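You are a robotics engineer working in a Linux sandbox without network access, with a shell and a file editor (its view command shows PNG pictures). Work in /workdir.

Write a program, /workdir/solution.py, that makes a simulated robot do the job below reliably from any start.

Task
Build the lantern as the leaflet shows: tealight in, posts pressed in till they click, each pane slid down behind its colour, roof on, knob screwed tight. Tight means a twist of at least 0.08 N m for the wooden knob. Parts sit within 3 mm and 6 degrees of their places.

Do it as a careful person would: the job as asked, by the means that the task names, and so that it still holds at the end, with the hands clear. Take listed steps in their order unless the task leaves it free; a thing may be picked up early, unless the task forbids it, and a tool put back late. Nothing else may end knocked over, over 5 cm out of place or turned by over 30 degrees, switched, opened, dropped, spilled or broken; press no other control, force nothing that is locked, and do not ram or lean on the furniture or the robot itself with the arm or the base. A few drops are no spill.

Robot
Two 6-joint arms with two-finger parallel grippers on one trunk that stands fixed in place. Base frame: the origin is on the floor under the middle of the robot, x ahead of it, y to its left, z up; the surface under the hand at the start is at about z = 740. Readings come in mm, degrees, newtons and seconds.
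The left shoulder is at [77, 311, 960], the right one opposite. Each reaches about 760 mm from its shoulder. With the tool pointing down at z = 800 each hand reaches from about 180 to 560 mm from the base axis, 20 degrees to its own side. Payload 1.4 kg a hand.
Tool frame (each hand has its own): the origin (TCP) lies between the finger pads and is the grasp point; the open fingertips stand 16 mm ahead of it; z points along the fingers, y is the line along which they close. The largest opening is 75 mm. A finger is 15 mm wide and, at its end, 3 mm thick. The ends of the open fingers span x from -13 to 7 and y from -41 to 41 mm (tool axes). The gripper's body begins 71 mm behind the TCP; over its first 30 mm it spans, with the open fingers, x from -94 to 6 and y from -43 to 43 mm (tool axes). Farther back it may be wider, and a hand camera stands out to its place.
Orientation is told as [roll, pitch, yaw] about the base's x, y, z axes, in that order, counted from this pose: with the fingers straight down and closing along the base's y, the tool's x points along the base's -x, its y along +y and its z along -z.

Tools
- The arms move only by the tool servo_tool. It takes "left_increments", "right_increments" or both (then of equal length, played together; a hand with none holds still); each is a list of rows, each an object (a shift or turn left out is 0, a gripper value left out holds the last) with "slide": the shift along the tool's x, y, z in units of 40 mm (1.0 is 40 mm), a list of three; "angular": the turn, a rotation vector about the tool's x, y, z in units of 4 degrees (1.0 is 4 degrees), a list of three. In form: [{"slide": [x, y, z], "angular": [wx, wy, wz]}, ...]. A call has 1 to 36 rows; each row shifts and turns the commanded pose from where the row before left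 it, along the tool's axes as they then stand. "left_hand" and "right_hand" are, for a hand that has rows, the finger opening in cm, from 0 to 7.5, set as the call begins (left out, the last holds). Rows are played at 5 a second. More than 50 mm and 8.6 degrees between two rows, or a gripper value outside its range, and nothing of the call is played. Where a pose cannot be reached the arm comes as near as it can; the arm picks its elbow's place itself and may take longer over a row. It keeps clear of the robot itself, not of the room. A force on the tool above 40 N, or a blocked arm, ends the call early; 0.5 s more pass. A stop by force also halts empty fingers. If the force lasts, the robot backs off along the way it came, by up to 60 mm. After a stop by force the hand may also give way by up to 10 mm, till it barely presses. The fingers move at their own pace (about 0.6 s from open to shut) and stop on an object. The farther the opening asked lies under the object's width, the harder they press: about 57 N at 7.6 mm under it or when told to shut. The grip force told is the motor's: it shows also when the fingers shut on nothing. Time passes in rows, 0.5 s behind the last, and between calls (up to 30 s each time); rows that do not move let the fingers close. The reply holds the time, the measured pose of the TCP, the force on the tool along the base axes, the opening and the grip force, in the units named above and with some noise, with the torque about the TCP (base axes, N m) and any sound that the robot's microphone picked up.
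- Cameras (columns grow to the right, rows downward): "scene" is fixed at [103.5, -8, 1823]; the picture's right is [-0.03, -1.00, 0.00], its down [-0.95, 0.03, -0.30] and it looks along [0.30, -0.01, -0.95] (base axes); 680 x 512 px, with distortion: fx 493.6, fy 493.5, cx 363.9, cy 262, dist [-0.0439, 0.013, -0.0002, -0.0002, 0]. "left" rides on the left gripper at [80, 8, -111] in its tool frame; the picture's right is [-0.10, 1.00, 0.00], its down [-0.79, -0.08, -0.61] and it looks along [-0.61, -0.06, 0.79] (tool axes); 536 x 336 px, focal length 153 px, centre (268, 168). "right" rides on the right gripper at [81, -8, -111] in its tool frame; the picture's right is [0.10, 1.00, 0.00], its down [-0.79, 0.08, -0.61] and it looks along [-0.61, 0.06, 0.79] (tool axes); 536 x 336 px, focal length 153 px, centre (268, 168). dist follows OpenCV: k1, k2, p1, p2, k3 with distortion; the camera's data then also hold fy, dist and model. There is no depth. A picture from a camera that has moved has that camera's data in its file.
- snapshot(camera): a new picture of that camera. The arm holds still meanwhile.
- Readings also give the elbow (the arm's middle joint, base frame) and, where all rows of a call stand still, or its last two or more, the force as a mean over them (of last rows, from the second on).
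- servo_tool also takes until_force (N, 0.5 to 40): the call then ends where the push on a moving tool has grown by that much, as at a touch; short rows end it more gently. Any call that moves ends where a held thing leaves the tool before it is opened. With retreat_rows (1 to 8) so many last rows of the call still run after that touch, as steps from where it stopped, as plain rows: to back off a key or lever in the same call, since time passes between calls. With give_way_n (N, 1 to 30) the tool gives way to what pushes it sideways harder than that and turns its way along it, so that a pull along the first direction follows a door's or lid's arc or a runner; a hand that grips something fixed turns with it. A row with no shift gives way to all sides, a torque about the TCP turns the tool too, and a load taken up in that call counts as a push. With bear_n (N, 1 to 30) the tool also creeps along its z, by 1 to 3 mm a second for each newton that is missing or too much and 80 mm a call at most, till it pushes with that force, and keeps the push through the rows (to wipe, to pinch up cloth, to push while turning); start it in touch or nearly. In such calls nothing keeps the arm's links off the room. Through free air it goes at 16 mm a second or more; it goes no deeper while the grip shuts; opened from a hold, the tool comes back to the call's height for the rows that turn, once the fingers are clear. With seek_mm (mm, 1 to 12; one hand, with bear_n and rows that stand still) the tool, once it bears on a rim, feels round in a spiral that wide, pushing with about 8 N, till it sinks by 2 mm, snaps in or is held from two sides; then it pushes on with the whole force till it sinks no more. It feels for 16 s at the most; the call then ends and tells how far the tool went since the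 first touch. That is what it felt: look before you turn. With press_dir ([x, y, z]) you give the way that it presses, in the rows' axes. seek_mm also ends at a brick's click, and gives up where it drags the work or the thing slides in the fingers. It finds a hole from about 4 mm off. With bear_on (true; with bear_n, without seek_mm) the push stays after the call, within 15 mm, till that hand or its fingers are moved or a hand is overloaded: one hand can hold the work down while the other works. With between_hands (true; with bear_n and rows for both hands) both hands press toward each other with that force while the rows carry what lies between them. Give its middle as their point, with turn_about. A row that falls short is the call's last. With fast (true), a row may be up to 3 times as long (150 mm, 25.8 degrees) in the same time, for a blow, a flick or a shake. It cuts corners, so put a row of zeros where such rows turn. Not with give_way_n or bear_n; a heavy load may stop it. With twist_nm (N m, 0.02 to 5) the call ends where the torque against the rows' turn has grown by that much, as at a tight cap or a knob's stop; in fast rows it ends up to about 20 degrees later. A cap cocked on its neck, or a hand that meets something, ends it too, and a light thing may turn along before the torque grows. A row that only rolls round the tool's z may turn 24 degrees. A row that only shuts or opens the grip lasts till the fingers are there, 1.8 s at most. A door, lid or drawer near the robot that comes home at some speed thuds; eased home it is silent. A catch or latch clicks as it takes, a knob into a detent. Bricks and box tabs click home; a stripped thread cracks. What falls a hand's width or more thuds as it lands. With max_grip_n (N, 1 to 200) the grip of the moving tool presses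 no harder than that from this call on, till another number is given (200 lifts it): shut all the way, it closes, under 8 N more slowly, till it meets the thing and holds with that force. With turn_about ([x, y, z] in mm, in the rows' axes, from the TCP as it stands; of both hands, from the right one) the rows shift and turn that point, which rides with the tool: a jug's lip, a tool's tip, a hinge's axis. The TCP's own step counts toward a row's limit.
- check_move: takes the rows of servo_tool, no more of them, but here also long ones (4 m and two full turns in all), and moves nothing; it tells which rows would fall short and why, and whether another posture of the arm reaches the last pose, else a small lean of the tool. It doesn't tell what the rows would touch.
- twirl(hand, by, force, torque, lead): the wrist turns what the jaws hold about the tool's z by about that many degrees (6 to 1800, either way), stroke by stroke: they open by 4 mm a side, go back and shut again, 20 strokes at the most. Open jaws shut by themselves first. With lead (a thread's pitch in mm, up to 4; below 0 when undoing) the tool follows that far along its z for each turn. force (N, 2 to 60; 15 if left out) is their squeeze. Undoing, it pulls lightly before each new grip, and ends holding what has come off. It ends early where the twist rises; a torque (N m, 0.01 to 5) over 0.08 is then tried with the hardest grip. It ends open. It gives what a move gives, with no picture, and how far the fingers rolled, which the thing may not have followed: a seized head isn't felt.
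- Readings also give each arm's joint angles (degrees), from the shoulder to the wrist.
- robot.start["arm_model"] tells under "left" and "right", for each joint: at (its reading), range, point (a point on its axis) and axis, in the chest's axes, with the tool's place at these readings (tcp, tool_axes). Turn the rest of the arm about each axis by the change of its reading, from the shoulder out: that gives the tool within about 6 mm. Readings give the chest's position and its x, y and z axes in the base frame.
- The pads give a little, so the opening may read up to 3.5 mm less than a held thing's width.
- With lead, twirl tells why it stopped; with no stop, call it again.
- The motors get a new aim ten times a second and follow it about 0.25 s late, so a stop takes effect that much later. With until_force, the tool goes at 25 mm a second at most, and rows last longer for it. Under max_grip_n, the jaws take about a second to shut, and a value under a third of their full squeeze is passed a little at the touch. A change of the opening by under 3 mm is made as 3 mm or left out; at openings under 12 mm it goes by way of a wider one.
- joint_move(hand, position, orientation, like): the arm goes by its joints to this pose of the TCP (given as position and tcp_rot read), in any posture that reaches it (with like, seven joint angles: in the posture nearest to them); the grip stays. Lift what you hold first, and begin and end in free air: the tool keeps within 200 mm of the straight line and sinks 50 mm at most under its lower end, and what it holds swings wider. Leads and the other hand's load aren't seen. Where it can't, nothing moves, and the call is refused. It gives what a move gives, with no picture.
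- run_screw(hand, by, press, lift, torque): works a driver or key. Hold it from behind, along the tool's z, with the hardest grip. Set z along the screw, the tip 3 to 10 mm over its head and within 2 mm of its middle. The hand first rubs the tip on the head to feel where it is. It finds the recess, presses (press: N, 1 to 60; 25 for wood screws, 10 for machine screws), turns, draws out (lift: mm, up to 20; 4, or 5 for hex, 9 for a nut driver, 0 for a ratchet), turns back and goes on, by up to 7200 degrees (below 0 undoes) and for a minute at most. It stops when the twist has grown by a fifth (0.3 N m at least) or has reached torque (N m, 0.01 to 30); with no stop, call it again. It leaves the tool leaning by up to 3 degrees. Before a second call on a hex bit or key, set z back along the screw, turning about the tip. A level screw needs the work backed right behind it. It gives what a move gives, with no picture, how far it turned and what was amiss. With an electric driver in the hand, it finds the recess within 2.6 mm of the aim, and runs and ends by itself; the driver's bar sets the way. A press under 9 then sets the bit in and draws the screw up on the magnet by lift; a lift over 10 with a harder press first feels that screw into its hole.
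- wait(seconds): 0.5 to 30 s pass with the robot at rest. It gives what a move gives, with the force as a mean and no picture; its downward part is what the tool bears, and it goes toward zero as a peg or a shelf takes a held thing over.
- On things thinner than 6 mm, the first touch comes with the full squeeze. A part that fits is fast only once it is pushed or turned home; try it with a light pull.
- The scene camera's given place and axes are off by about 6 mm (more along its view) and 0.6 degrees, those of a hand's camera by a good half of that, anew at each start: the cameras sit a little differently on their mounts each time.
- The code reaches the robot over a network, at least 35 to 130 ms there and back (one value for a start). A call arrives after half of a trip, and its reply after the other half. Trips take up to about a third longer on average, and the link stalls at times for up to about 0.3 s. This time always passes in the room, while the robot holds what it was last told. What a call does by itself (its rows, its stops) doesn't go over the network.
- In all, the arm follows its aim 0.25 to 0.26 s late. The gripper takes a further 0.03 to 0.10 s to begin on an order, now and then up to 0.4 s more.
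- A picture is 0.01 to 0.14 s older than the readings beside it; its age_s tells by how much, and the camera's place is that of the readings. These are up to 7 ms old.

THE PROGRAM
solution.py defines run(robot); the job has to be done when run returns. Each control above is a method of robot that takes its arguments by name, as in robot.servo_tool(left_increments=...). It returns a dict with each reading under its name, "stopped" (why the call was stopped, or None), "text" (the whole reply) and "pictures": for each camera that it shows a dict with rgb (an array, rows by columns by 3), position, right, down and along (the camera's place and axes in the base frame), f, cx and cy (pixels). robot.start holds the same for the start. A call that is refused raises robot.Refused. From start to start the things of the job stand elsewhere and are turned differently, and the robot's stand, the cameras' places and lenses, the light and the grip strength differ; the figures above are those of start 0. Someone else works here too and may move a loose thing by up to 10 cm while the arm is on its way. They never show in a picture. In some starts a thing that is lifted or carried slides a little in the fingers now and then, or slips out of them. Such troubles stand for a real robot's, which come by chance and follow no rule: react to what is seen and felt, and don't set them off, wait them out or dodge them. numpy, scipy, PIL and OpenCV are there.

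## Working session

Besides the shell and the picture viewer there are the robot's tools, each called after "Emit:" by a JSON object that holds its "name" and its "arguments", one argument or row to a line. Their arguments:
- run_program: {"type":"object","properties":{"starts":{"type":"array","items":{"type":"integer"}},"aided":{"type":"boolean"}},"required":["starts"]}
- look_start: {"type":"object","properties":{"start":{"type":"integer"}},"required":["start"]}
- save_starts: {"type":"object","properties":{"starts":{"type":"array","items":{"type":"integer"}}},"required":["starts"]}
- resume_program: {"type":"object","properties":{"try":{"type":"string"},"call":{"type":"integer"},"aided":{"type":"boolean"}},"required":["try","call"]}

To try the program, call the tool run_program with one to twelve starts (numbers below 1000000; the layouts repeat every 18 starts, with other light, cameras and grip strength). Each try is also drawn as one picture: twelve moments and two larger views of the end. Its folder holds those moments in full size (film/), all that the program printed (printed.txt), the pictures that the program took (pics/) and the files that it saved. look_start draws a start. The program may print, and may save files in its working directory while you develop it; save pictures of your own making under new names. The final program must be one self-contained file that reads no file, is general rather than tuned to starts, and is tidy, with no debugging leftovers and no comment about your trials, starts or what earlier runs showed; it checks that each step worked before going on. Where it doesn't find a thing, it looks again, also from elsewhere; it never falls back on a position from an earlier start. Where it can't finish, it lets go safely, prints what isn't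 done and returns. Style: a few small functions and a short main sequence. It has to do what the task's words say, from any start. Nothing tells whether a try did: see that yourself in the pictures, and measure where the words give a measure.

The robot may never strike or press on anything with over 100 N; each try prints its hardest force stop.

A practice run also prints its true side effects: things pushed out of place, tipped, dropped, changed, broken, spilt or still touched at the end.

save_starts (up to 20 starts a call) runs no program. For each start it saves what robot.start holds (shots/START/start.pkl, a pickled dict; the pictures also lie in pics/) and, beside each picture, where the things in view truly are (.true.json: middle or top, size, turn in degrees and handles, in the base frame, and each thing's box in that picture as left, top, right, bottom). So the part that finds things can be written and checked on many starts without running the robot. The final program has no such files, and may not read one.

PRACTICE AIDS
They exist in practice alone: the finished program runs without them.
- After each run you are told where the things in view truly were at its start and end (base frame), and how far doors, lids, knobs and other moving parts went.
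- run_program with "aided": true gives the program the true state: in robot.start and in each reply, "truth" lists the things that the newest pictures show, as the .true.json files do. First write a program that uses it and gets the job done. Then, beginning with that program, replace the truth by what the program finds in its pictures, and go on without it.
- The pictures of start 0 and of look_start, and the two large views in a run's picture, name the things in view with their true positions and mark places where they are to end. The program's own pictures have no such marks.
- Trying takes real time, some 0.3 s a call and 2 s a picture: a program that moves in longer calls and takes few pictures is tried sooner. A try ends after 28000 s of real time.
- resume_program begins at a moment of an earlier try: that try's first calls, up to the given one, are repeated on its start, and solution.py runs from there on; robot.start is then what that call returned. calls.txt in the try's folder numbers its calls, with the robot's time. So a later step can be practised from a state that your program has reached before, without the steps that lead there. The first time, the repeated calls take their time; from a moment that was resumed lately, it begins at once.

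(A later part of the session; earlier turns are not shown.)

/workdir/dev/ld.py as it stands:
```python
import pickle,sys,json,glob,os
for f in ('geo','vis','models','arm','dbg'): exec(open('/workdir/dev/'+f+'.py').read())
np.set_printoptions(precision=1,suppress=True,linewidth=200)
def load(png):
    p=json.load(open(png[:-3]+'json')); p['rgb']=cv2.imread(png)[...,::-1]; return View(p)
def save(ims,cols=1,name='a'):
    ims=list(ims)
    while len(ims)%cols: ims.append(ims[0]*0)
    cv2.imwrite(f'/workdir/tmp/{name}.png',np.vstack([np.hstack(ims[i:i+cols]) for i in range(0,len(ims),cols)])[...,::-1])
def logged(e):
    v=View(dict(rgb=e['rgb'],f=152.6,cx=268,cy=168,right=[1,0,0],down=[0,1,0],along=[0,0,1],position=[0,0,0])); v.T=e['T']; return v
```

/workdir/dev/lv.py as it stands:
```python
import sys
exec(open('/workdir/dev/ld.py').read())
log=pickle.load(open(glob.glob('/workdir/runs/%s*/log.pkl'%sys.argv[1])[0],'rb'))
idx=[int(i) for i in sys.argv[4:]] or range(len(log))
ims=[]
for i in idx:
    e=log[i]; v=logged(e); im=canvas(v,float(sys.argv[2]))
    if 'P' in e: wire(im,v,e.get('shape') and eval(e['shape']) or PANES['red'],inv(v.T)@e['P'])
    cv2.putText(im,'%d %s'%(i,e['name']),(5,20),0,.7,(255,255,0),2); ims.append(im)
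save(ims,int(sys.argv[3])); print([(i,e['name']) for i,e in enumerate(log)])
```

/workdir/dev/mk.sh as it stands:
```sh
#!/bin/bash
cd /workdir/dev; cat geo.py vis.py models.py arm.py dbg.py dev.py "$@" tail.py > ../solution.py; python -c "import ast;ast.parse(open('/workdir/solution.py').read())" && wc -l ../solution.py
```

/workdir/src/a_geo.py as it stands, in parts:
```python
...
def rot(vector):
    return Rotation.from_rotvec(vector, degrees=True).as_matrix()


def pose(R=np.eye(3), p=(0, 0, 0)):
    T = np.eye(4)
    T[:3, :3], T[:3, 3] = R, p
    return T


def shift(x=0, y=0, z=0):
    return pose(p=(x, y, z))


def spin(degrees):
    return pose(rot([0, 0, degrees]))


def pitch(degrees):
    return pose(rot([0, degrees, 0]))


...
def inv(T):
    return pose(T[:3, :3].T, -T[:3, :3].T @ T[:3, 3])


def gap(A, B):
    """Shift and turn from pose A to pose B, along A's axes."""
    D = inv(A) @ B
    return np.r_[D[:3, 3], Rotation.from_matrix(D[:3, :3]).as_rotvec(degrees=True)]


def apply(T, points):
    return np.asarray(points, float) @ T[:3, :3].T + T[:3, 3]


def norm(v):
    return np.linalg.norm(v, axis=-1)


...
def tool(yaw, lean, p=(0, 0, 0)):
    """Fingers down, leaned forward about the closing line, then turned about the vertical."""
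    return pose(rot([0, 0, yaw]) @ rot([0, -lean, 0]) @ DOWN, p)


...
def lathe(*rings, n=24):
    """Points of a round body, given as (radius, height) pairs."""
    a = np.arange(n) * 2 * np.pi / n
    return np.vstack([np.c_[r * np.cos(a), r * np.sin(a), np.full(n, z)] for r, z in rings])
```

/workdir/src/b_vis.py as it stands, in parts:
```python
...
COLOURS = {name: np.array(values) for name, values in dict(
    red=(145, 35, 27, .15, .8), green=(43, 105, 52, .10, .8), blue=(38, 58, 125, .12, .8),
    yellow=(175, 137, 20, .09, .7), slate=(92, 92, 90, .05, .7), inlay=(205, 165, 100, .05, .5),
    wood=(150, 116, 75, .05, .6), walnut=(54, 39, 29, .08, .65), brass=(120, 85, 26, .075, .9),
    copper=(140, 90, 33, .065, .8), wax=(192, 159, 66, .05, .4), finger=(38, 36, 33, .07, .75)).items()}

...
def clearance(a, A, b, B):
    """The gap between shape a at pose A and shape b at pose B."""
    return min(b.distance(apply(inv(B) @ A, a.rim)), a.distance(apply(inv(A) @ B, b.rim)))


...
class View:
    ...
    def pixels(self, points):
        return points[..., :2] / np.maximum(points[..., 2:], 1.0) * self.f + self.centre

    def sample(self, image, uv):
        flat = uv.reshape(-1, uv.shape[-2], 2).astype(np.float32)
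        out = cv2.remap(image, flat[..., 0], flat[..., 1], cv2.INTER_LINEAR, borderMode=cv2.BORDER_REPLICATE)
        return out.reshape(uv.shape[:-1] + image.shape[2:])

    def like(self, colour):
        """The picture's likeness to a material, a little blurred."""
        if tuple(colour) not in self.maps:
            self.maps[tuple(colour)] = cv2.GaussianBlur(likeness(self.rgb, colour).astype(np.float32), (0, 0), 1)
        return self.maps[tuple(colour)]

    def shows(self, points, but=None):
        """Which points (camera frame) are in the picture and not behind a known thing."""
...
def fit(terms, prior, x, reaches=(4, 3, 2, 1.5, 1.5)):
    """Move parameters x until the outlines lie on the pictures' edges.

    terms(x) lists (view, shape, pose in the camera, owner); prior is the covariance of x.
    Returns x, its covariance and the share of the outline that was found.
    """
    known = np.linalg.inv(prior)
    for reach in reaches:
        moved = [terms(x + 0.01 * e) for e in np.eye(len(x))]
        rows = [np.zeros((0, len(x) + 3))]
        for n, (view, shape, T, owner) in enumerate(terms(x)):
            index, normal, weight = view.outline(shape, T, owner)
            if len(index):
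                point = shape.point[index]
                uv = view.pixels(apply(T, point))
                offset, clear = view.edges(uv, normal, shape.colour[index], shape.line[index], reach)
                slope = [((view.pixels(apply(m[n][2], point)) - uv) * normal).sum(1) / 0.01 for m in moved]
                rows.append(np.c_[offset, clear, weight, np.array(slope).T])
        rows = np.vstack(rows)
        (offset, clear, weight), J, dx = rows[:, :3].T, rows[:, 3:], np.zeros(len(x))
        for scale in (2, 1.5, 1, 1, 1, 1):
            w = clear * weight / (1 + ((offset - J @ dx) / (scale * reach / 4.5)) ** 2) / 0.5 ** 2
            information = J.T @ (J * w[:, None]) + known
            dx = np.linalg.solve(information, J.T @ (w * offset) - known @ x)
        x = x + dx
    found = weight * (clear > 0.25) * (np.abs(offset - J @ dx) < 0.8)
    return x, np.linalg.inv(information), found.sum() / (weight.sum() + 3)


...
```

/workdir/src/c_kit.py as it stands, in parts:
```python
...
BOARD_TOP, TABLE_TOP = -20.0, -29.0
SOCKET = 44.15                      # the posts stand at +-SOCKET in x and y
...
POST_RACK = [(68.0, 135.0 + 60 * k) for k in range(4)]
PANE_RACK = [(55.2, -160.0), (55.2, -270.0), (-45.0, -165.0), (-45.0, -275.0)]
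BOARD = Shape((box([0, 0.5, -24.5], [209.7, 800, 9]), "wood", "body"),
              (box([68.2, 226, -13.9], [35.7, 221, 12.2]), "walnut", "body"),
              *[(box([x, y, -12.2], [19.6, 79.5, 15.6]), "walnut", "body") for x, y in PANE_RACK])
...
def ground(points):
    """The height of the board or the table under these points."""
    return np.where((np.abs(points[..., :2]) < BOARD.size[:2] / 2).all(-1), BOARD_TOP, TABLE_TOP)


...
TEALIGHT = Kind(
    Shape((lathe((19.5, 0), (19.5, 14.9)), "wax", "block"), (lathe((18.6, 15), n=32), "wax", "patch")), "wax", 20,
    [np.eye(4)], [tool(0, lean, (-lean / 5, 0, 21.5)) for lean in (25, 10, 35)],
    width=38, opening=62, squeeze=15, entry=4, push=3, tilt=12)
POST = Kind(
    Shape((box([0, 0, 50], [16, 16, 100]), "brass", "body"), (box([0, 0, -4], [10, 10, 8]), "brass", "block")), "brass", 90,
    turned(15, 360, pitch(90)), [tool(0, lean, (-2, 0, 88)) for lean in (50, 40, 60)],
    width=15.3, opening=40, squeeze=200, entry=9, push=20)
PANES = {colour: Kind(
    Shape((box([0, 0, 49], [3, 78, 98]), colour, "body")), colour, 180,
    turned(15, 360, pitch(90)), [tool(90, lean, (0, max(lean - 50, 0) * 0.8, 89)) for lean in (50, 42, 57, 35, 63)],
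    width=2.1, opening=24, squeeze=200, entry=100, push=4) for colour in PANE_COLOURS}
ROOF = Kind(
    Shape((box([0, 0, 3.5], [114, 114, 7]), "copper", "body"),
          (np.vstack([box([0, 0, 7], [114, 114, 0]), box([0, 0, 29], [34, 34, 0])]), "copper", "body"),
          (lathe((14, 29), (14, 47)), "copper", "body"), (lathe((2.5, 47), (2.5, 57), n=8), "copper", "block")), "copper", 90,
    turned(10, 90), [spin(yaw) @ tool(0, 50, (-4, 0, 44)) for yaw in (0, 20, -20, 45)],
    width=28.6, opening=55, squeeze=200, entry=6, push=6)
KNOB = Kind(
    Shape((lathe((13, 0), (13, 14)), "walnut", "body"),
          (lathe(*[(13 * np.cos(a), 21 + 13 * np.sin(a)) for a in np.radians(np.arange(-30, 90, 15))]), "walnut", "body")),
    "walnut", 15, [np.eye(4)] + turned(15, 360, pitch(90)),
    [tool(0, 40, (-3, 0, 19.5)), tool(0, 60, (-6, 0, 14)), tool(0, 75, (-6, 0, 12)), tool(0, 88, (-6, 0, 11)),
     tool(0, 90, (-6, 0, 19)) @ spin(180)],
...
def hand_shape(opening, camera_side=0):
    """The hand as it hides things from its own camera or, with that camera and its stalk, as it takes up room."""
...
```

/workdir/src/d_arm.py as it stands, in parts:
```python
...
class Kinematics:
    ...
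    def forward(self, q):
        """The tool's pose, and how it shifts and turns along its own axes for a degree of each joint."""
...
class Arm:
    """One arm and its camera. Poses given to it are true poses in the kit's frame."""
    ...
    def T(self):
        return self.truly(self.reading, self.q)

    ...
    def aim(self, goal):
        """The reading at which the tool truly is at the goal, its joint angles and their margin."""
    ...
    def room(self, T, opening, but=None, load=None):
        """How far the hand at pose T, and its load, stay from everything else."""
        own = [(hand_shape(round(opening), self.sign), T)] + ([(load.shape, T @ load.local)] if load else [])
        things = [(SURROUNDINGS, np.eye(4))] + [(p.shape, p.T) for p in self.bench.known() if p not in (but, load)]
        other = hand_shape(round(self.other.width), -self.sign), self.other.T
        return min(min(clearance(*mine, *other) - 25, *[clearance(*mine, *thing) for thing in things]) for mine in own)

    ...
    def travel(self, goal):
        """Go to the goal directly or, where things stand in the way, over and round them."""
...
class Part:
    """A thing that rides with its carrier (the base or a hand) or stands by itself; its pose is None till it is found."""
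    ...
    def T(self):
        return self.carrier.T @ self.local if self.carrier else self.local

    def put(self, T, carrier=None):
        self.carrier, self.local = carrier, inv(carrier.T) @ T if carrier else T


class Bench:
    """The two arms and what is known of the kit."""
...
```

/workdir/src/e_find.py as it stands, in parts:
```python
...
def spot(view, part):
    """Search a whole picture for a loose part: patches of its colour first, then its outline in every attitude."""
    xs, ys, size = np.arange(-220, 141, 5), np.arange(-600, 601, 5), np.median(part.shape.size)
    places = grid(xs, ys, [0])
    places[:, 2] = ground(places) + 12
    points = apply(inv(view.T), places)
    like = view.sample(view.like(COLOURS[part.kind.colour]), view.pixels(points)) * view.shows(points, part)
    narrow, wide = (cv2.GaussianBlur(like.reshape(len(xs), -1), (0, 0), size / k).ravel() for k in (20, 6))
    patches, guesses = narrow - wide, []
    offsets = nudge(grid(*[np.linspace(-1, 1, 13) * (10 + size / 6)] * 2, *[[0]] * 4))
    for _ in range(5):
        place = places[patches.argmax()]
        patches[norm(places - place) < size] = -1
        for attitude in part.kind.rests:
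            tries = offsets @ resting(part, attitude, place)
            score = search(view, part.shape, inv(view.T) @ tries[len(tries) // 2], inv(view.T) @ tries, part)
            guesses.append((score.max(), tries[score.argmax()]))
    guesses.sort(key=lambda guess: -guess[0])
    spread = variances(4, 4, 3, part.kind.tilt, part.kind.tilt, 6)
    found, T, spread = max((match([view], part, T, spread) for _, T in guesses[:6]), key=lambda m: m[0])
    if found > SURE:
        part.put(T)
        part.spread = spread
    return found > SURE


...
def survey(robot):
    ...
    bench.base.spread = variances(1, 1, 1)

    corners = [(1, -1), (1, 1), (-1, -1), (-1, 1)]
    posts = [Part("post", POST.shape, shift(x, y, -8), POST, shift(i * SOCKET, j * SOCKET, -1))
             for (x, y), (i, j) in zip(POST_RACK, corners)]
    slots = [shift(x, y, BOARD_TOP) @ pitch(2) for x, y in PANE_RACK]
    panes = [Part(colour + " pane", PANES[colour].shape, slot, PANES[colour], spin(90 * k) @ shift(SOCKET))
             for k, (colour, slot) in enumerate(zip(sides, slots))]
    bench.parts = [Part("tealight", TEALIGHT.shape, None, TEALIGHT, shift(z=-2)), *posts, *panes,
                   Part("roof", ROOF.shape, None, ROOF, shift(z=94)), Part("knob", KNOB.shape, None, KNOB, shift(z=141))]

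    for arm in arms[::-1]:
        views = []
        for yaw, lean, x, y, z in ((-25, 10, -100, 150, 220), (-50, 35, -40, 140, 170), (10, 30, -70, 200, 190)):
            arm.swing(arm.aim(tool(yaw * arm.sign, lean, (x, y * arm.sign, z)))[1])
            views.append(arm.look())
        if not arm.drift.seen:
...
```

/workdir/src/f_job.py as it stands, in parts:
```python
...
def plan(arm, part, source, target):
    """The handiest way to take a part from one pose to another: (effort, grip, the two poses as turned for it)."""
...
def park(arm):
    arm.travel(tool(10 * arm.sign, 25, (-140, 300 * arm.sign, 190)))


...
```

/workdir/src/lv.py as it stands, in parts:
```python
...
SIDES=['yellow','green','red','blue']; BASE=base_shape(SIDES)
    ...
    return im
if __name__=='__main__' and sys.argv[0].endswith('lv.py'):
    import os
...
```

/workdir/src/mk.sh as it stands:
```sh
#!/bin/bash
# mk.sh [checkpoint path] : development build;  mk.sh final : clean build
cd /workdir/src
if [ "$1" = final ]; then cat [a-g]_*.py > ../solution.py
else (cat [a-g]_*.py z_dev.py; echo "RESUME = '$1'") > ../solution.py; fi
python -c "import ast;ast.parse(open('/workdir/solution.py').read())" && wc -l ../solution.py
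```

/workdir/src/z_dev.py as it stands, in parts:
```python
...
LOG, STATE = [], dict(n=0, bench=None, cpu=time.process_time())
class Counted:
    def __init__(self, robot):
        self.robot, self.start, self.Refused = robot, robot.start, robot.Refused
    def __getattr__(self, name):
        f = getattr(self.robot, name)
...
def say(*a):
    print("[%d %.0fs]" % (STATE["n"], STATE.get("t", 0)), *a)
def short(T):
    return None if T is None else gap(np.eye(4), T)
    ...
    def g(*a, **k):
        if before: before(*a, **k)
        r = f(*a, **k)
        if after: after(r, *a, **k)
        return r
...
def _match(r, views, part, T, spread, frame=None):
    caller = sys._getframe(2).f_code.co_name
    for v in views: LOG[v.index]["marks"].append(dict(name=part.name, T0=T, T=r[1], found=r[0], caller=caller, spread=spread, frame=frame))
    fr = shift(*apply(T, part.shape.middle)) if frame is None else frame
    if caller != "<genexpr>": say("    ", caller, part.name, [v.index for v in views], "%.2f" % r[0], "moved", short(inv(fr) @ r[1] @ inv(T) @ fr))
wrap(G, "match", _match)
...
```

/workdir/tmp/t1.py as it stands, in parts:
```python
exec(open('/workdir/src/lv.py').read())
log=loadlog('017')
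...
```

```bash
cd /workdir/src && python - <<'E'
import re
def sub(f,a,b):
    s=open(f).read(); assert a in s,(f,a); open(f,'w').write(s.replace(a,b))
sub('c_kit.py','lathe((18.6, 15), n=32)','lathe((19.3, 15), n=32)')
sub('b_vis.py','wax=(192, 159, 66, .05, .4)','wax=(185, 152, 58, .055, .8)')
sub('c_kit.py','''    return np.where((np.abs(points[..., :2]) < BOARD.size[:2] / 2).all(-1), BOARD_TOP, TABLE_TOP)''',
'''    off = np.abs(points[..., :2])
    return np.select([(off < 68).all(-1), (off < BOARD.size[:2] / 2).all(-1)], [0, BOARD_TOP], TABLE_TOP)''')
sub('c_kit.py','"""The height of the board or the table under these points."""','"""The height of the base, the board or the table under these points."""')
sub('c_kit.py','entry=4, push=3, tilt=12','entry=5, push=5, tilt=12')
sub('c_kit.py','entry=100, push=4','entry=100, push=6')
sub('b_vis.py','found = weight * (clear > 0.25) * (np.abs(offset - J @ dx) < 0.8)','found = weight * np.minimum(1.3 * clear, 1) * (np.abs(offset - J @ dx) < 0.8)')
sub('e_find.py','''    like = view.sample(view.like(COLOURS[part.kind.colour]), view.pixels(points)) * view.shows(points, part)
''','''    like = view.sample(view.like(COLOURS[part.kind.colour]), view.pixels(points))
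    like *= view.shows(points, part) & (norm(points) < 400)
''')
sub('e_find.py','TEALIGHT, shift(z=-2))','TEALIGHT, shift(z=-5))')
E
./mk.sh
```

```text
1140 ../solution.py
```

Emit:
{"name": "run_program", "arguments": {
  "starts": [2],
  "aided": true
}}

```text
start 2: the program ran to its end; ended at 69 s after 59 calls; force stops 0; side effects: none; picture: runs/018_start2/film.png
truly, at the start (base frame, mm): beeswax tealight middle [510.0, -380.0, 756.0], turned -113.0 degrees; red glass pane middle [442.0, -265.0, 798.0], turned -90.0 degrees; blue glass pane middle [542.0, -150.0, 798.0], turned -90.0 degrees; yellow glass pane middle [442.0, -155.0, 798.0], turned -90.0 degrees; green glass pane middle [542.0, -260.0, 798.0], turned -90.0 degrees; lantern roof middle [434.0, 234.0, 777.0], turned -61.0 degrees; grooved lantern post middle [553.0, 325.0, 807.0], turned -90.0 degrees; grooved lantern post middle [553.0, 265.0, 807.0], turned -90.0 degrees; grooved lantern post middle [553.0, 205.0, 807.0], turned -90.0 degrees; grooved lantern post middle [553.0, 145.0, 807.0], turned -90.0 degrees; wooden knob middle [505.0, 380.0, 766.0], turned -90.0 degrees; purple moon cloth middle [418.0, 605.0, 763.0], its own corners [[350.0, 643.0, 740.0], [337.0, 532.0, 741.0], [557.0, 514.0, 740.0], [476.0, 714.0, 740.0]], 38% lying open; slate lantern base middle [485.0, 10.0, 759.0], turned -90.0 degrees; lantern board middle [485.0, 10.0, 752.0], turned -90.0 degrees
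truly, at the end (base frame, mm): beeswax tealight middle [510.0, -380.0, 756.0], turned -113.0 degrees; red glass pane middle [442.0, -265.0, 798.0], turned -90.0 degrees; blue glass pane middle [542.0, -150.0, 798.0], turned -90.0 degrees; yellow glass pane middle [442.0, -155.0, 798.0], turned -90.0 degrees; green glass pane middle [542.0, -260.0, 798.0], turned -90.0 degrees; lantern roof middle [434.0, 234.0, 777.0], turned -61.0 degrees; grooved lantern post middle [553.0, 325.0, 807.0], turned -90.0 degrees; grooved lantern post middle [553.0, 265.0, 807.0], turned -90.0 degrees; grooved lantern post middle [553.0, 205.0, 807.0], turned -90.0 degrees; grooved lantern post middle [553.0, 145.0, 807.0], turned -90.0 degrees; wooden knob middle [505.0, 380.0, 766.0], turned -90.0 degrees; purple moon cloth middle [418.0, 605.0, 763.0], its own corners [[350.0, 643.0, 740.0], [337.0, 532.0, 741.0], [557.0, 514.0, 740.0], [476.0, 714.0, 740.0]], 38% lying open; slate lantern base middle [485.0, 10.0, 759.0], turned -90.0 degrees; lantern board middle [485.0, 10.0, 752.0], turned -90.0 degrees
  -20.2    0.7   -0.2    0.1] [88.2 20.3 43.9 56.1  1.7]
[40 47s]     swing r [ -33.  -343.4  114.8] yaw -0 lean 10 lag [ 0.9 -1.1  0.1]
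[41 49s]     swing r [  39.9 -388.7  116.9] yaw -0 lean 10 lag [ 1.5 -1.2  2.2]
[42 50s]     swing r [  37.9 -384.2   32.8] yaw -0 lean 10 lag [-0.5  3.4  4. ]
[43 50s]     look r 15 0.67 jump [ 0.2 -0.8 -0.1 -0.  -0.   0.1] base [ 0.   0.9 -0. ]
[43 50s]    spot tealight 15 True [  25.8 -389.8  -21.2   -1.    -0.7   -0. ] [92.4  3.8  0.   0.   0. ]
[43 50s]   plan tealight inf  cpu 9
no grip takes the tealight to its place; trying again
[46 54s]     swing r [  26.7 -382.5  113.6] yaw -0 lean 10 lag [-2.7  1.3 -2.7]
[47 56s]     swing r [ -34.2 -340.4  116.3] yaw 0 lean 10 lag [-0.2  1.  -0.1]
[48 56s]     look r 16 0.77 jump [-0.1 -0.2 -0.  -0.   0.   0. ] base [0.1 0.9 0. ]
[48 56s]    spot tealight 16 True [  24.8 -390.   -19.5    0.1    0.3    0. ] [88.2 38.5 16.2 52.5  0.8]
[49 58s]     swing r [  37.8 -386.   117.4] yaw -0 lean 10 lag [0.1 1.5 1.3]
[50 59s]     swing r [  39.2 -388.7   32.2] yaw -0 lean 10 lag [ 1.6 -1.2  2.8]
[51 59s]     look r 17 0.58 jump [-0.3  1.   0.1 -0.  -0.  -0.1] base [ 0.   0.8 -0. ]
[51 59s]    spot tealight 17 True [  25.7 -390.6  -21.5   -0.3   -0.7   -0.4] [92.7  4.5  1.6  0.   0. ]
[51 59s]   plan tealight inf  cpu 11
no grip takes the tealight to its place; trying again
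[54 64s]     swing r [  33.3 -389.3  113.1] yaw -0 lean 10 lag [-1.1 -0.9 -3.2]
[55 66s]     swing r [ -36.1 -342.5  115.1] yaw -0 lean 10 lag [-2.2 -1.2 -1.2]
[56 66s]     look r 18 0.75 jump [ 0.  -0.2 -0.1 -0.   0.   0. ] base [0.1 1.  0.1]
[56 66s]    spot tealight 18 True [  25.8 -390.1  -20.8    0.5   -0.7   -0.1] [88.1 15.9 51.8  3.4  0.7]
[57 67s]     swing r [ -37.2 -341.9  162.3] yaw -0 lean 10 lag [-1.   0.4 -2.9]
[58 69s]     swing r [  35.9 -390.8   28. ] yaw -0 lean 10 lag [-2.6 -3.2 -0.3]
[59 69s]     look r 19 0.63 jump [ 0.5  0.6  0.1 -0.   0.  -0.1] base [0.  0.9 0.1]
[59 69s]    spot tealight 19 True [  25.3 -390.4  -20.4   -0.3   -0.2    0.6] [92.8  4.6  0.2  0.7  0. ]
Traceback (most recent call last):
  File "solution.py", line 1134, in run
    _run(robot)
    ~~~~^^^^^^^
  File "solution.py", line 1031, in run
    insist(right, tealight)
    ~~~~~~^^^^^^^^^^^^^^^^^
  File "solution.py", line 1072, in g
    r = f(*a, **k)
  File "solution.py", line 1022, in insist
    raise Trouble(f"the {part.name} could not be fitted")
<run_path>.Trouble: the tealight could not be fitted

[59 69s] END cpu 12
```

```bash
cd /workdir/src && cat > sub.py <<'E'
def sub(f,a,b):
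    f='/workdir/src/'+f; s=open(f).read(); assert s.count(a)==1,(f,a,s.count(a)); open(f,'w').write(s.replace(a,b))
E
python - <<'E'
exec(open('/workdir/src/sub.py').read())
sub('c_kit.py','(-lean / 5, 0, 21.5)','(-lean / 5, 0, 23)')
sub('e_find.py','TEALIGHT, shift(z=-5))','TEALIGHT, shift(z=-4))')
sub('c_kit.py','entry=5, push=5, tilt=12','entry=4, push=5, tilt=12')
sub('z_dev.py','''    if caller != "<genexpr>": say("    ", caller, part.name, [v.index for v in views], "%.2f" % r[0], "moved", short(inv(fr) @ r[1] @ inv(T) @ fr))''',
'''    if caller != "<genexpr>": say("    ", caller, part.name, [v.index for v in views], "%.2f" % r[0], "moved", short(inv(fr) @ r[1] @ inv(T) @ fr), true_of(part, r[1]))
def true_of(part, T):
    truth = STATE.get("truth") or []
    if "base0" not in STATE:
        for t in truth:
            if t["name"] == "blue glass pane": STATE["base0"] = np.array(t["centre"]) - [57, -160, 29]
    mid = apply(T, part.shape.middle)
    c = [(norm(np.array(t["centre"]) - STATE["base0"] - mid), k) for k, t in enumerate(truth) if part.name.split()[0] in t["name"] and "centre" in t and "base0" in STATE]
    if not c: return ""
    t = truth[min(c)[1]]
    return "| est %s true %s tilt %s" % (mid, np.array(t["centre"]) - STATE["base0"], t["tilt"])''')
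sub('z_dev.py','self.robot, self.start, self.Refused = robot, robot.start, robot.Refused','self.robot, self.start, self.Refused = robot, robot.start, robot.Refused\n        STATE["truth"] = robot.start.get("truth")')
E
cat > plantest.py <<'E'
"""Plans (no physics) for the saved layouts."""
import sys, json, time
exec(open('/workdir/src/lv.py').read())
class Stub:
    def __init__(s,n): s.start=pickle.load(open(f'/workdir/shots/{n}/start.pkl','rb'))
def yl(T):
    z, y = T[:3, 2], T[:3, 1]
    return "%4.0f/%3.0f" % (np.degrees(np.arctan2(-y[0], y[1])), np.degrees(np.arctan2(z[0] * y[1] - z[1] * y[0], -z[2])))
ways=[]
def swing(self,q): self.q=q; self.reading=self.command=self.kin.forward(q)[0]; ways.append(1)
def line(self,*g,**k): 
    r,q,m=self.aim(g[-1]); self.q=q; self.reading=self.command=r
    if m<1: print('   line out of reach',m)
Arm.swing=swing; Arm.line=line
def setup(n):
    th={}
    for f in glob.glob(f'/workdir/shots/{n}/pics/*.true.json'):
        for t in json.load(open(f))['things']: th.setdefault(t['name'],t)
    b=Bench(Stub(n)); o=np.array(th['blue glass pane']['centre'])-[57,-160,29]; b.frame=shift(*o); b.base=Part('base',BASE,np.eye(4))
    posts=[Part("post", POST.shape, shift(x, y, -8), POST, shift(i * SOCKET, j * SOCKET, -1)) for (x, y), (i, j) in zip(POST_RACK, [(1, -1), (1, 1), (-1, -1), (-1, 1)])]
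    slot=dict(zip(("blue", "green", "yellow", "red"),PANE_RACK))
    panes=[Part(c+' pane',PANES[c].shape,shift(*slot[c],-20)@pitch(2),PANES[c],spin(90*k)@shift(SOCKET)) for k,c in enumerate(SIDES)]
    t=th['beeswax tealight']; tea=Part('tealight',TEALIGHT.shape,shift(*(t['centre']-o))@pose(rot([t['tilt'],0,0]))@shift(z=-7.5),TEALIGHT,shift(z=-4))
    t=th['lantern roof']; roof=Part('roof',ROOF.shape,shift(*(t['centre']-o))@spin(t['yaw']+90)@shift(z=-28),ROOF,shift(z=94))
    t=th['wooden knob']; knob=Part('knob',KNOB.shape,shift(*(t['centre']-o))@spin(t['yaw'])@pitch(t['tilt'])@shift(z=-17),KNOB,shift(z=141))
    b.parts=[tea,*posts,*panes,roof,knob]; return b
def do(arm,part):
    t=time.time(); e,grip,src,dst=plan(arm,part,part.T,part.home); t=time.time()-t
    if grip is None: print('  ',part.name,'NO PLAN',gap(np.eye(4),part.T)); part.put(part.home); return
    ways.clear(); arm.opening=arm.width=part.kind.opening; part.put(src)
    try:
        arm.travel(src@grip@shift(z=-45)); n1=len(ways); arm.line(src@grip); part.put(src,arm); arm.opening=0; arm.width=part.kind.width; arm.line(shift(z=25)@arm.T)
        arm.travel(shift(z=part.kind.entry+20+7*(part.kind is KNOB))@dst@grip); arm.line(dst@grip)
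    except Trouble as tr: print('   TROUBLE',tr); n1=-1
    part.put(dst); arm.line(dst@grip@shift(z=-35)); arm.opening=arm.width=part.kind.opening
    print('  %-12s %.1f'%(part.name,e),yl(src@grip),'->',yl(dst@grip),'legs',n1,len(ways)-n1,'%.1fs'%t)
if __name__=='__main__' and sys.argv[0].endswith('plantest.py'):
  for n in map(int,sys.argv[2:]):
    print('layout',n); b=setup(n); L,R=b.left,b.right; park(L); park(R)
    full=sys.argv[1]=='full'
    do(R,b.parts[0]); park(R)
    for p in b.parts[1:5]: do(L,p) if full else p.put(p.home)
    park(L); panes=b.parts[5:9]
    while panes:
        p=min(panes,key=lambda p:plan(R,p,p.T,p.home)[0]) if full else panes[0]; panes.remove(p)
        if full: L.opening=L.width=0; L.travel(tool(-65, 58, (-70, 170, 200))); do(R,p)
        else: p.put(p.home)
    park(R); do(L,b.parts[9]); do(L,b.parts[10]); park(L)
E
python plantest.py full 2 0 7 9; python plantest.py part 1 3 4 5 6 10 11 12 14 15 16 17
```

```text
layout 2
  tealight     6.1   -0/ 35 ->   -0/ 35 legs 2 3 1.0s
  post         1.8   -0/ 50 ->   -0/ 50 legs 1 2 0.2s
  post         1.8   -0/ 50 ->   -0/ 50 legs 3 2 0.2s
  post         1.8   -0/ 50 ->   -0/ 50 legs 2 3 0.2s
  post         1.7   -0/ 50 ->   -0/ 50 legs 3 2 0.3s
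  red pane     3.2   90/ 42 ->   90/ 42 legs 2 2 0.2s
  blue pane    3.8   90/ 35 ->   -0/ 35 legs 2 3 0.1s
  yellow pane  3.7   90/ 57 ->   90/ 57 legs 3 2 0.2s
   green pane NO PLAN [  55.2 -270.   -20.     0.     2.     0. ]
  roof         1.9   29/ 50 ->   -0/ 50 legs 2 2 0.3s
  knob         4.2  -30/ 40 ->   15/ 40 legs 3 2 0.8s
layout 0
  tealight     6.1   -0/ 35 ->   -0/ 35 legs 1 3 1.1s
  post         1.8   -0/ 50 ->   -0/ 50 legs 1 2 0.2s
  post         1.8   -0/ 50 ->   -0/ 50 legs 3 2 0.2s
  post         1.8   -0/ 50 ->   -0/ 50 legs 2 3 0.3s
  post         1.7   -0/ 50 ->   -0/ 50 legs 3 2 0.3s
  blue pane    3.3   90/ 35 ->   -0/ 35 legs 1 3 0.1s
  green pane   3.3   90/ 42 ->   -0/ 42 legs 2 2 0.2s
  red pane     3.4   90/ 42 ->   90/ 42 legs 3 3 0.1s
  yellow pane  2.7   90/ 42 ->   90/ 42 legs 3 2 0.2s
  roof         2.0  -82/ 50 ->   -0/ 50 legs 1 3 0.3s
  knob         4.2  -30/ 40 ->   -0/ 40 legs 3 2 0.8s
layout 7
  tealight     6.1   40/ 35 ->   -0/ 35 legs 2 3 1.2s
  post         1.8   -0/ 50 ->   -0/ 50 legs 1 2 0.2s
  post         1.8   -0/ 50 ->   -0/ 50 legs 3 2 0.2s
  post         1.8   -0/ 50 ->   -0/ 50 legs 2 3 0.2s
  post         1.7   -0/ 50 ->   -0/ 50 legs 3 2 0.3s
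  red pane     3.9  -90/ 35 ->   90/ 35 legs 1 2 0.1s
  yellow pane  3.5   90/ 50 ->   90/ 50 legs 3 2 0.2s
  blue pane    4.2   90/ 35 ->   -0/ 35 legs 2 2 0.1s
   green pane NO PLAN [  55.2 -270.   -20.     0.     2.     0. ]
  roof         1.9    4/ 50 ->   -0/ 50 legs 2 2 0.3s
   knob NO PLAN [ -5.6 425.4 -16.  -18.   88.7  18. ]
layout 9
  tealight     6.1   40/ 35 ->   -0/ 35 legs 2 3 0.9s
  post         1.8   -0/ 50 ->   -0/ 50 legs 1 2 0.2s
  post         1.8   -0/ 50 ->   -0/ 50 legs 3 2 0.2s
  post         1.8   -0/ 50 ->   -0/ 50 legs 2 2 0.2s
  post         1.7   -0/ 50 ->   -0/ 50 legs 3 2 0.2s
  blue pane    3.5   90/ 35 ->   -0/ 35 legs 1 3 0.1s
  yellow pane  3.7   90/ 35 ->   90/ 35 legs 3 2 0.1s
  red pane     3.7  -90/ 35 ->   90/ 35 legs 3 3 0.2s
  green pane   3.9  -90/ 35 ->   -0/ 35 legs 2 2 0.2s
  roof         2.0   53/ 50 ->   -0/ 50 legs 1 2 0.3s
  knob         6.8  -19/ -2 ->   -0/ 88 legs 3 3 0.9s
layout 1
  tealight     6.1   -0/ 35 ->   -0/ 35 legs 2 3 1.3s
  roof         1.9    8/ 50 ->   -0/ 50 legs 1 2 0.4s
  knob         6.3   90/ -2 ->   15/ 88 legs 3 3 1.1s
layout 3
  tealight     6.1   -0/ 35 ->   -0/ 35 legs 1 3 1.1s
  roof         1.9    8/ 50 ->   -0/ 50 legs 1 2 0.3s
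  knob         6.3  -53/ -2 ->   15/ 88 legs 3 3 1.3s
layout 4
  tealight     6.1   40/ 35 ->   -0/ 35 legs 2 3 1.2s
  roof         1.9    8/ 50 ->   -0/ 50 legs 1 2 0.3s
   knob NO PLAN [  24.5  426.9  -16.  -119.8   14.7  119.8]
layout 5
  tealight     5.8  -62/  4 ->   -0/ 25 legs 1 3 1.2s
  roof         2.1  -82/ 50 ->   -0/ 50 legs 1 3 0.3s
   knob NO PLAN [  23.6  324.4   -7.  -114.6   23.3  114.6]
layout 6
  tealight     6.1   -0/ 35 ->   -0/ 35 legs 1 3 0.9s
  roof         1.9    8/ 50 ->   -0/ 50 legs 1 2 0.4s
   knob NO PLAN [  18.1  379.5   -7.  -117.    19.6  117. ]
layout 10
  tealight     6.2  -60/ 25 ->   -0/ 25 legs 1 3 1.0s
  roof         1.9    8/ 50 ->   -0/ 50 legs 1 2 0.3s
  knob         6.9   98/ -4 ->   15/ 88 legs 2 3 0.6s
layout 11
  tealight     6.1   -0/ 35 ->   -0/ 35 legs 1 3 1.0s
  roof         1.9    8/ 50 ->   -0/ 50 legs 1 2 0.4s
  knob         5.8  116/-30 ->   15/ 60 legs 3 3 1.3s
layout 12
  tealight     6.1   -0/ 35 ->   -0/ 35 legs 1 3 1.2s
  roof         1.9    8/ 50 ->   -0/ 50 legs 1 2 0.4s
  knob         6.5   45/ -2 ->   15/ 88 legs 3 2 0.5s
layout 14
  tealight     6.1   -0/ 35 ->   -0/ 35 legs 2 3 1.3s
  roof         1.9    8/ 50 ->   -0/ 50 legs 1 2 0.4s
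  knob         6.3  -66/ -2 ->   15/ 88 legs 3 3 1.5s
layout 15
  tealight     6.1   -0/ 35 ->   -0/ 35 legs 1 3 1.1s
  roof         1.9   11/ 50 ->   -0/ 50 legs 1 2 0.3s
   knob NO PLAN [  34.   427.9  -16.   125.8    3.3 -125.8]
layout 16
  tealight     6.1   -0/ 35 ->   -0/ 35 legs 1 3 1.1s
  roof         1.9    8/ 50 ->   -0/ 50 legs 1 2 0.3s
  knob         4.2  -30/ 40 ->   15/ 40 legs 3 2 0.7s
layout 17
  tealight     5.8  -62/  7 ->   -0/ 25 legs 1 3 1.2s
  roof         1.9    8/ 50 ->   -0/ 50 legs 1 2 0.4s
   knob NO PLAN [ -5.3 409.7 -16.  -25.9  87.3  25.9]
```

```bash
cd /workdir/src && cat > /workdir/tmp/t2.py <<'E'
exec(open('/workdir/src/plantest.py').read())
b=setup(2); L,R=b.left,b.right; park(L); park(R); print(R.kin.range.T)
for p in b.parts[:5]+[b.parts[5],b.parts[7],b.parts[8]]: p.put(p.home)
g=b.parts[6]
for name,T,ups in (('pick',g.T,(0,25)),('pick-',g.T@spin(180),(0,25)),('place',g.home,(0,107,120)),('place-',g.home@spin(180),(0,107,120))):
  for lean in (20,28,35,42,50,57,63):
    G=T@tool(90,lean,(0,max(lean-50,0)*.8,89))
    print(name,yl(G),*['| %5.1f m %5.1f'%(R.room(shift(z=u)@G,24,g),R.aim(shift(z=u)@G)[2]) for u in ups],'back %.1f'%R.aim(G@shift(z=-45))[2], R.aim(shift(z=ups[-1])@G)[1])
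E
python /workdir/tmp/t2.py
```

```text
[[-148.  -88.   16.  -88.    2. -118.]
 [ 173.  118.  175.   88.  178.  118.]]
pick   90/ 20 |  35.0 m  16.0 |  35.0 m  10.6 back 5.1 [  2.9  56.   47.5  77.4  69.9 -87. ]
pick   90/ 28 |  35.0 m  15.6 |  35.0 m  10.3 back 4.3 [  0.1  56.3  48.   77.7  62.  -89.9]
pick   90/ 35 |  35.0 m  14.5 |  35.0 m   9.3 back 2.3 [ -2.3  57.2  47.7  78.7  55.1 -92.8]
pick   90/ 42 |  35.0 m  12.4 |  35.0 m   7.4 back -5.7 [ -4.5  58.8  46.6  80.6  48.3 -96. ]
pick   90/ 50 |  35.0 m   8.6 |  35.0 m   3.6 back -41.6 [  -6.9   61.8   43.9   84.4   40.7 -100.6]
pick   90/ 57 |  35.0 m   4.7 |  35.0 m  -0.8 back -79.2 [  -8.2   64.8   41.2   88.    34.2 -104.6]
pick   90/ 63 |  35.0 m  -1.9 |  35.0 m -25.5 back -106.6 [  -9.1   68.2   37.7   88.    28.7 -109. ]
pick-  -90/ 20 |  35.0 m  10.5 |  35.0 m   4.8 back -16.1 [  6.5  58.9  42.2  83.2 109.6  96.9]
pick-  -90/ 28 |  35.0 m   6.5 |  35.0 m   0.5 back -60.8 [  9.2  61.9  37.5  87.5 117.3 100.4]
pick-  -90/ 35 |  35.0 m   1.7 |  35.0 m -27.7 back -86.5 [ 11.5  65.8  31.2  88.  123.8 103.8]
pick-  -90/ 42 |  35.0 m -29.4 |  35.0 m -74.1 back -90.2 [ 13.6  71.6  20.6  88.  130.1 107.6]
pick-  -90/ 50 |  35.0 m -86.3 |  35.0 m -101.7 back -98.6 [ 15.8  75.   16.   88.  137.1 112.1]
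pick-  -90/ 57 |  35.0 m -105.0 |  35.0 m -112.4 back -106.4 [ 16.9  77.2  16.   88.  143.2 115.9]
pick-  -90/ 63 |  31.0 m -105.7 |  35.0 m -116.8 back -109.8 [ 17.8  79.6  16.   88.  148.4 118. ]
place  180/ 20 |  13.6 m -161.6 |  35.0 m -206.8 |  35.0 m -214.2 back -195.7 [  38.6   80.5   16.    88.    75.4 -118. ]
place  180/ 28 |  16.4 m -199.2 |  35.0 m -240.6 |  35.0 m -247.4 back -237.4 [  37.1   84.1   16.    88.    70.2 -118. ]
place  180/ 35 |  13.5 m -230.2 |  35.0 m -268.4 |  35.0 m -274.7 back -271.0 [  35.8   87.1   16.    88.    65.7 -118. ]
place  180/ 42 |  10.3 m -259.6 |  35.0 m -294.6 |  35.0 m -300.5 back -302.3 [  34.5   90.1   16.    88.    61.4 -118. ]
place  180/ 50 |   6.2 m -291.2 |  35.0 m -323.0 |  35.0 m -328.4 back -335.5 [  33.2   93.4   16.    88.    56.6 -118. ]
place  180/ 57 |   6.0 m -311.3 |  35.0 m -341.0 |  35.0 m -346.1 back -356.4 [  32.4   95.7   16.    88.    52.1 -118. ]
place  180/ 63 |   6.1 m -327.8 |  35.0 m -355.7 |  35.0 m -360.5 back -373.1 [  31.7   97.7   16.    88.    48.4 -118. ]
place-   -0/ 20 |  13.6 m -25.9 |  35.0 m -131.0 |  35.0 m -139.2 back -37.8 [ 40.8  72.6  16.   88.  102.8  38.5]
place-   -0/ 28 |  16.4 m  30.5 |  35.0 m -88.9 |  35.0 m -105.4 back 29.4 [ 42.5  67.8  16.   88.  108.4  38.4]
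place-   -0/ 35 |  13.5 m  45.1 |  35.0 m  13.1 |  35.0 m  -8.3 back 42.9 [ 44.1  61.1  16.   77.1 113.5  38.4]
place-   -0/ 42 |  10.3 m  56.2 |  35.0 m  35.4 |  35.0 m  31.1 back 55.0 [ 45.6  45.5  47.1  55.2 118.6  37.2]
place-   -0/ 50 |   6.2 m  53.7 |  35.0 m  50.8 |  35.0 m  47.8 back 51.7 [ 47.4  38.   63.8  39.2 124.3  34.9]
place-   -0/ 57 |   6.0 m  49.2 |  35.0 m  49.2 |  35.0 m  49.2 back 46.7 [ 48.3  34.5  73.8  26.  128.8  31.5]
place-   -0/ 63 |   6.1 m  45.7 |  35.0 m  45.7 |  35.0 m  45.7 back 42.7 [ 49.   32.6  81.3  14.  132.3  27.6]
```

```bash
cd /workdir/src && cat > /workdir/tmp/t2.py <<'E'
exec(open('/workdir/src/plantest.py').read())
for n in (7,17):
  b=setup(n); L,R=b.left,b.right; park(L); park(R)
  for p in b.parts[:10]: p.put(p.home)
  g=b.parts[10]
  for grip in KNOB.grips:
    G=g.T@grip
    print(n,yl(G),G[:3,3],*['| %5.1f m %5.1f'%(L.room(shift(z=u)@G,50,g),L.aim(shift(z=u)@G)[2]) for u in (0,30)], L.aim(G)[1], clearance(hand_shape(50,1),G,BOARD,np.eye(4)))
E
python /workdir/tmp/t2.py
```

```text
7   23/-50 [ 12.3 433.  -13. ] | -22.1 m -239.5 | -21.1 m -240.9 [-15.  115.3  16.   88.   83.6   6.7] 0.9436187097654241
7   23/-30 [  7.2 430.8 -10. ] | -21.1 m -129.5 | -11.7 m -132.5 [-14.3 102.   16.   88.   85.6   8.2] -0.2922997382107724
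7   23/-15 [  5.4 430.  -10. ] | -12.1 m -21.0 |  16.1 m -36.5 [-13.7  88.2  16.   88.   87.6   9.1] 0.14020689366844863
7   23/ -2 [  4.5 429.7 -10. ] |   0.9 m  29.7 |  24.0 m  25.2 [-12.9  62.1  61.6  58.3  89.7  10.1] 0.884937020022619
7 -157/ -0 [ 11.8 432.8 -10. ] |   3.5 m -196.1 |  22.9 m -196.1 [  -9.2   41.8  100.7   37.5   90.1 -118. ] 3.552374927062772
17   33/-50 [ 11.1 420.4 -13. ] | -31.2 m -245.0 | -30.7 m -245.7 [-21.  115.8  16.   88.   80.4  10.1] -3.3038885484140756
17   33/-30 [  6.5 417.4 -10. ] | -23.0 m -138.8 | -11.7 m -140.3 [-20.  102.9  16.   88.   83.4  12.3] -3.650484031297303
17   33/-15 [  4.8 416.3 -10. ] | -12.1 m -32.7 |  16.2 m -39.9 [-19.   90.   16.   88.   86.4  13.7] -4.002267788009185
17   33/ -2 [  4.  415.7 -10. ] |  -4.3 m  27.8 |  24.1 m  23.2 [-18.   64.1  57.6  60.2  89.5  15. ] -4.3326600156811566
17 -147/ -0 [ 10.7 420.1 -10. ] |  -3.8 m -173.5 |  24.5 m -173.5 [ -13.6   43.8   96.8   39.3   90.  -118. ] -3.75
```

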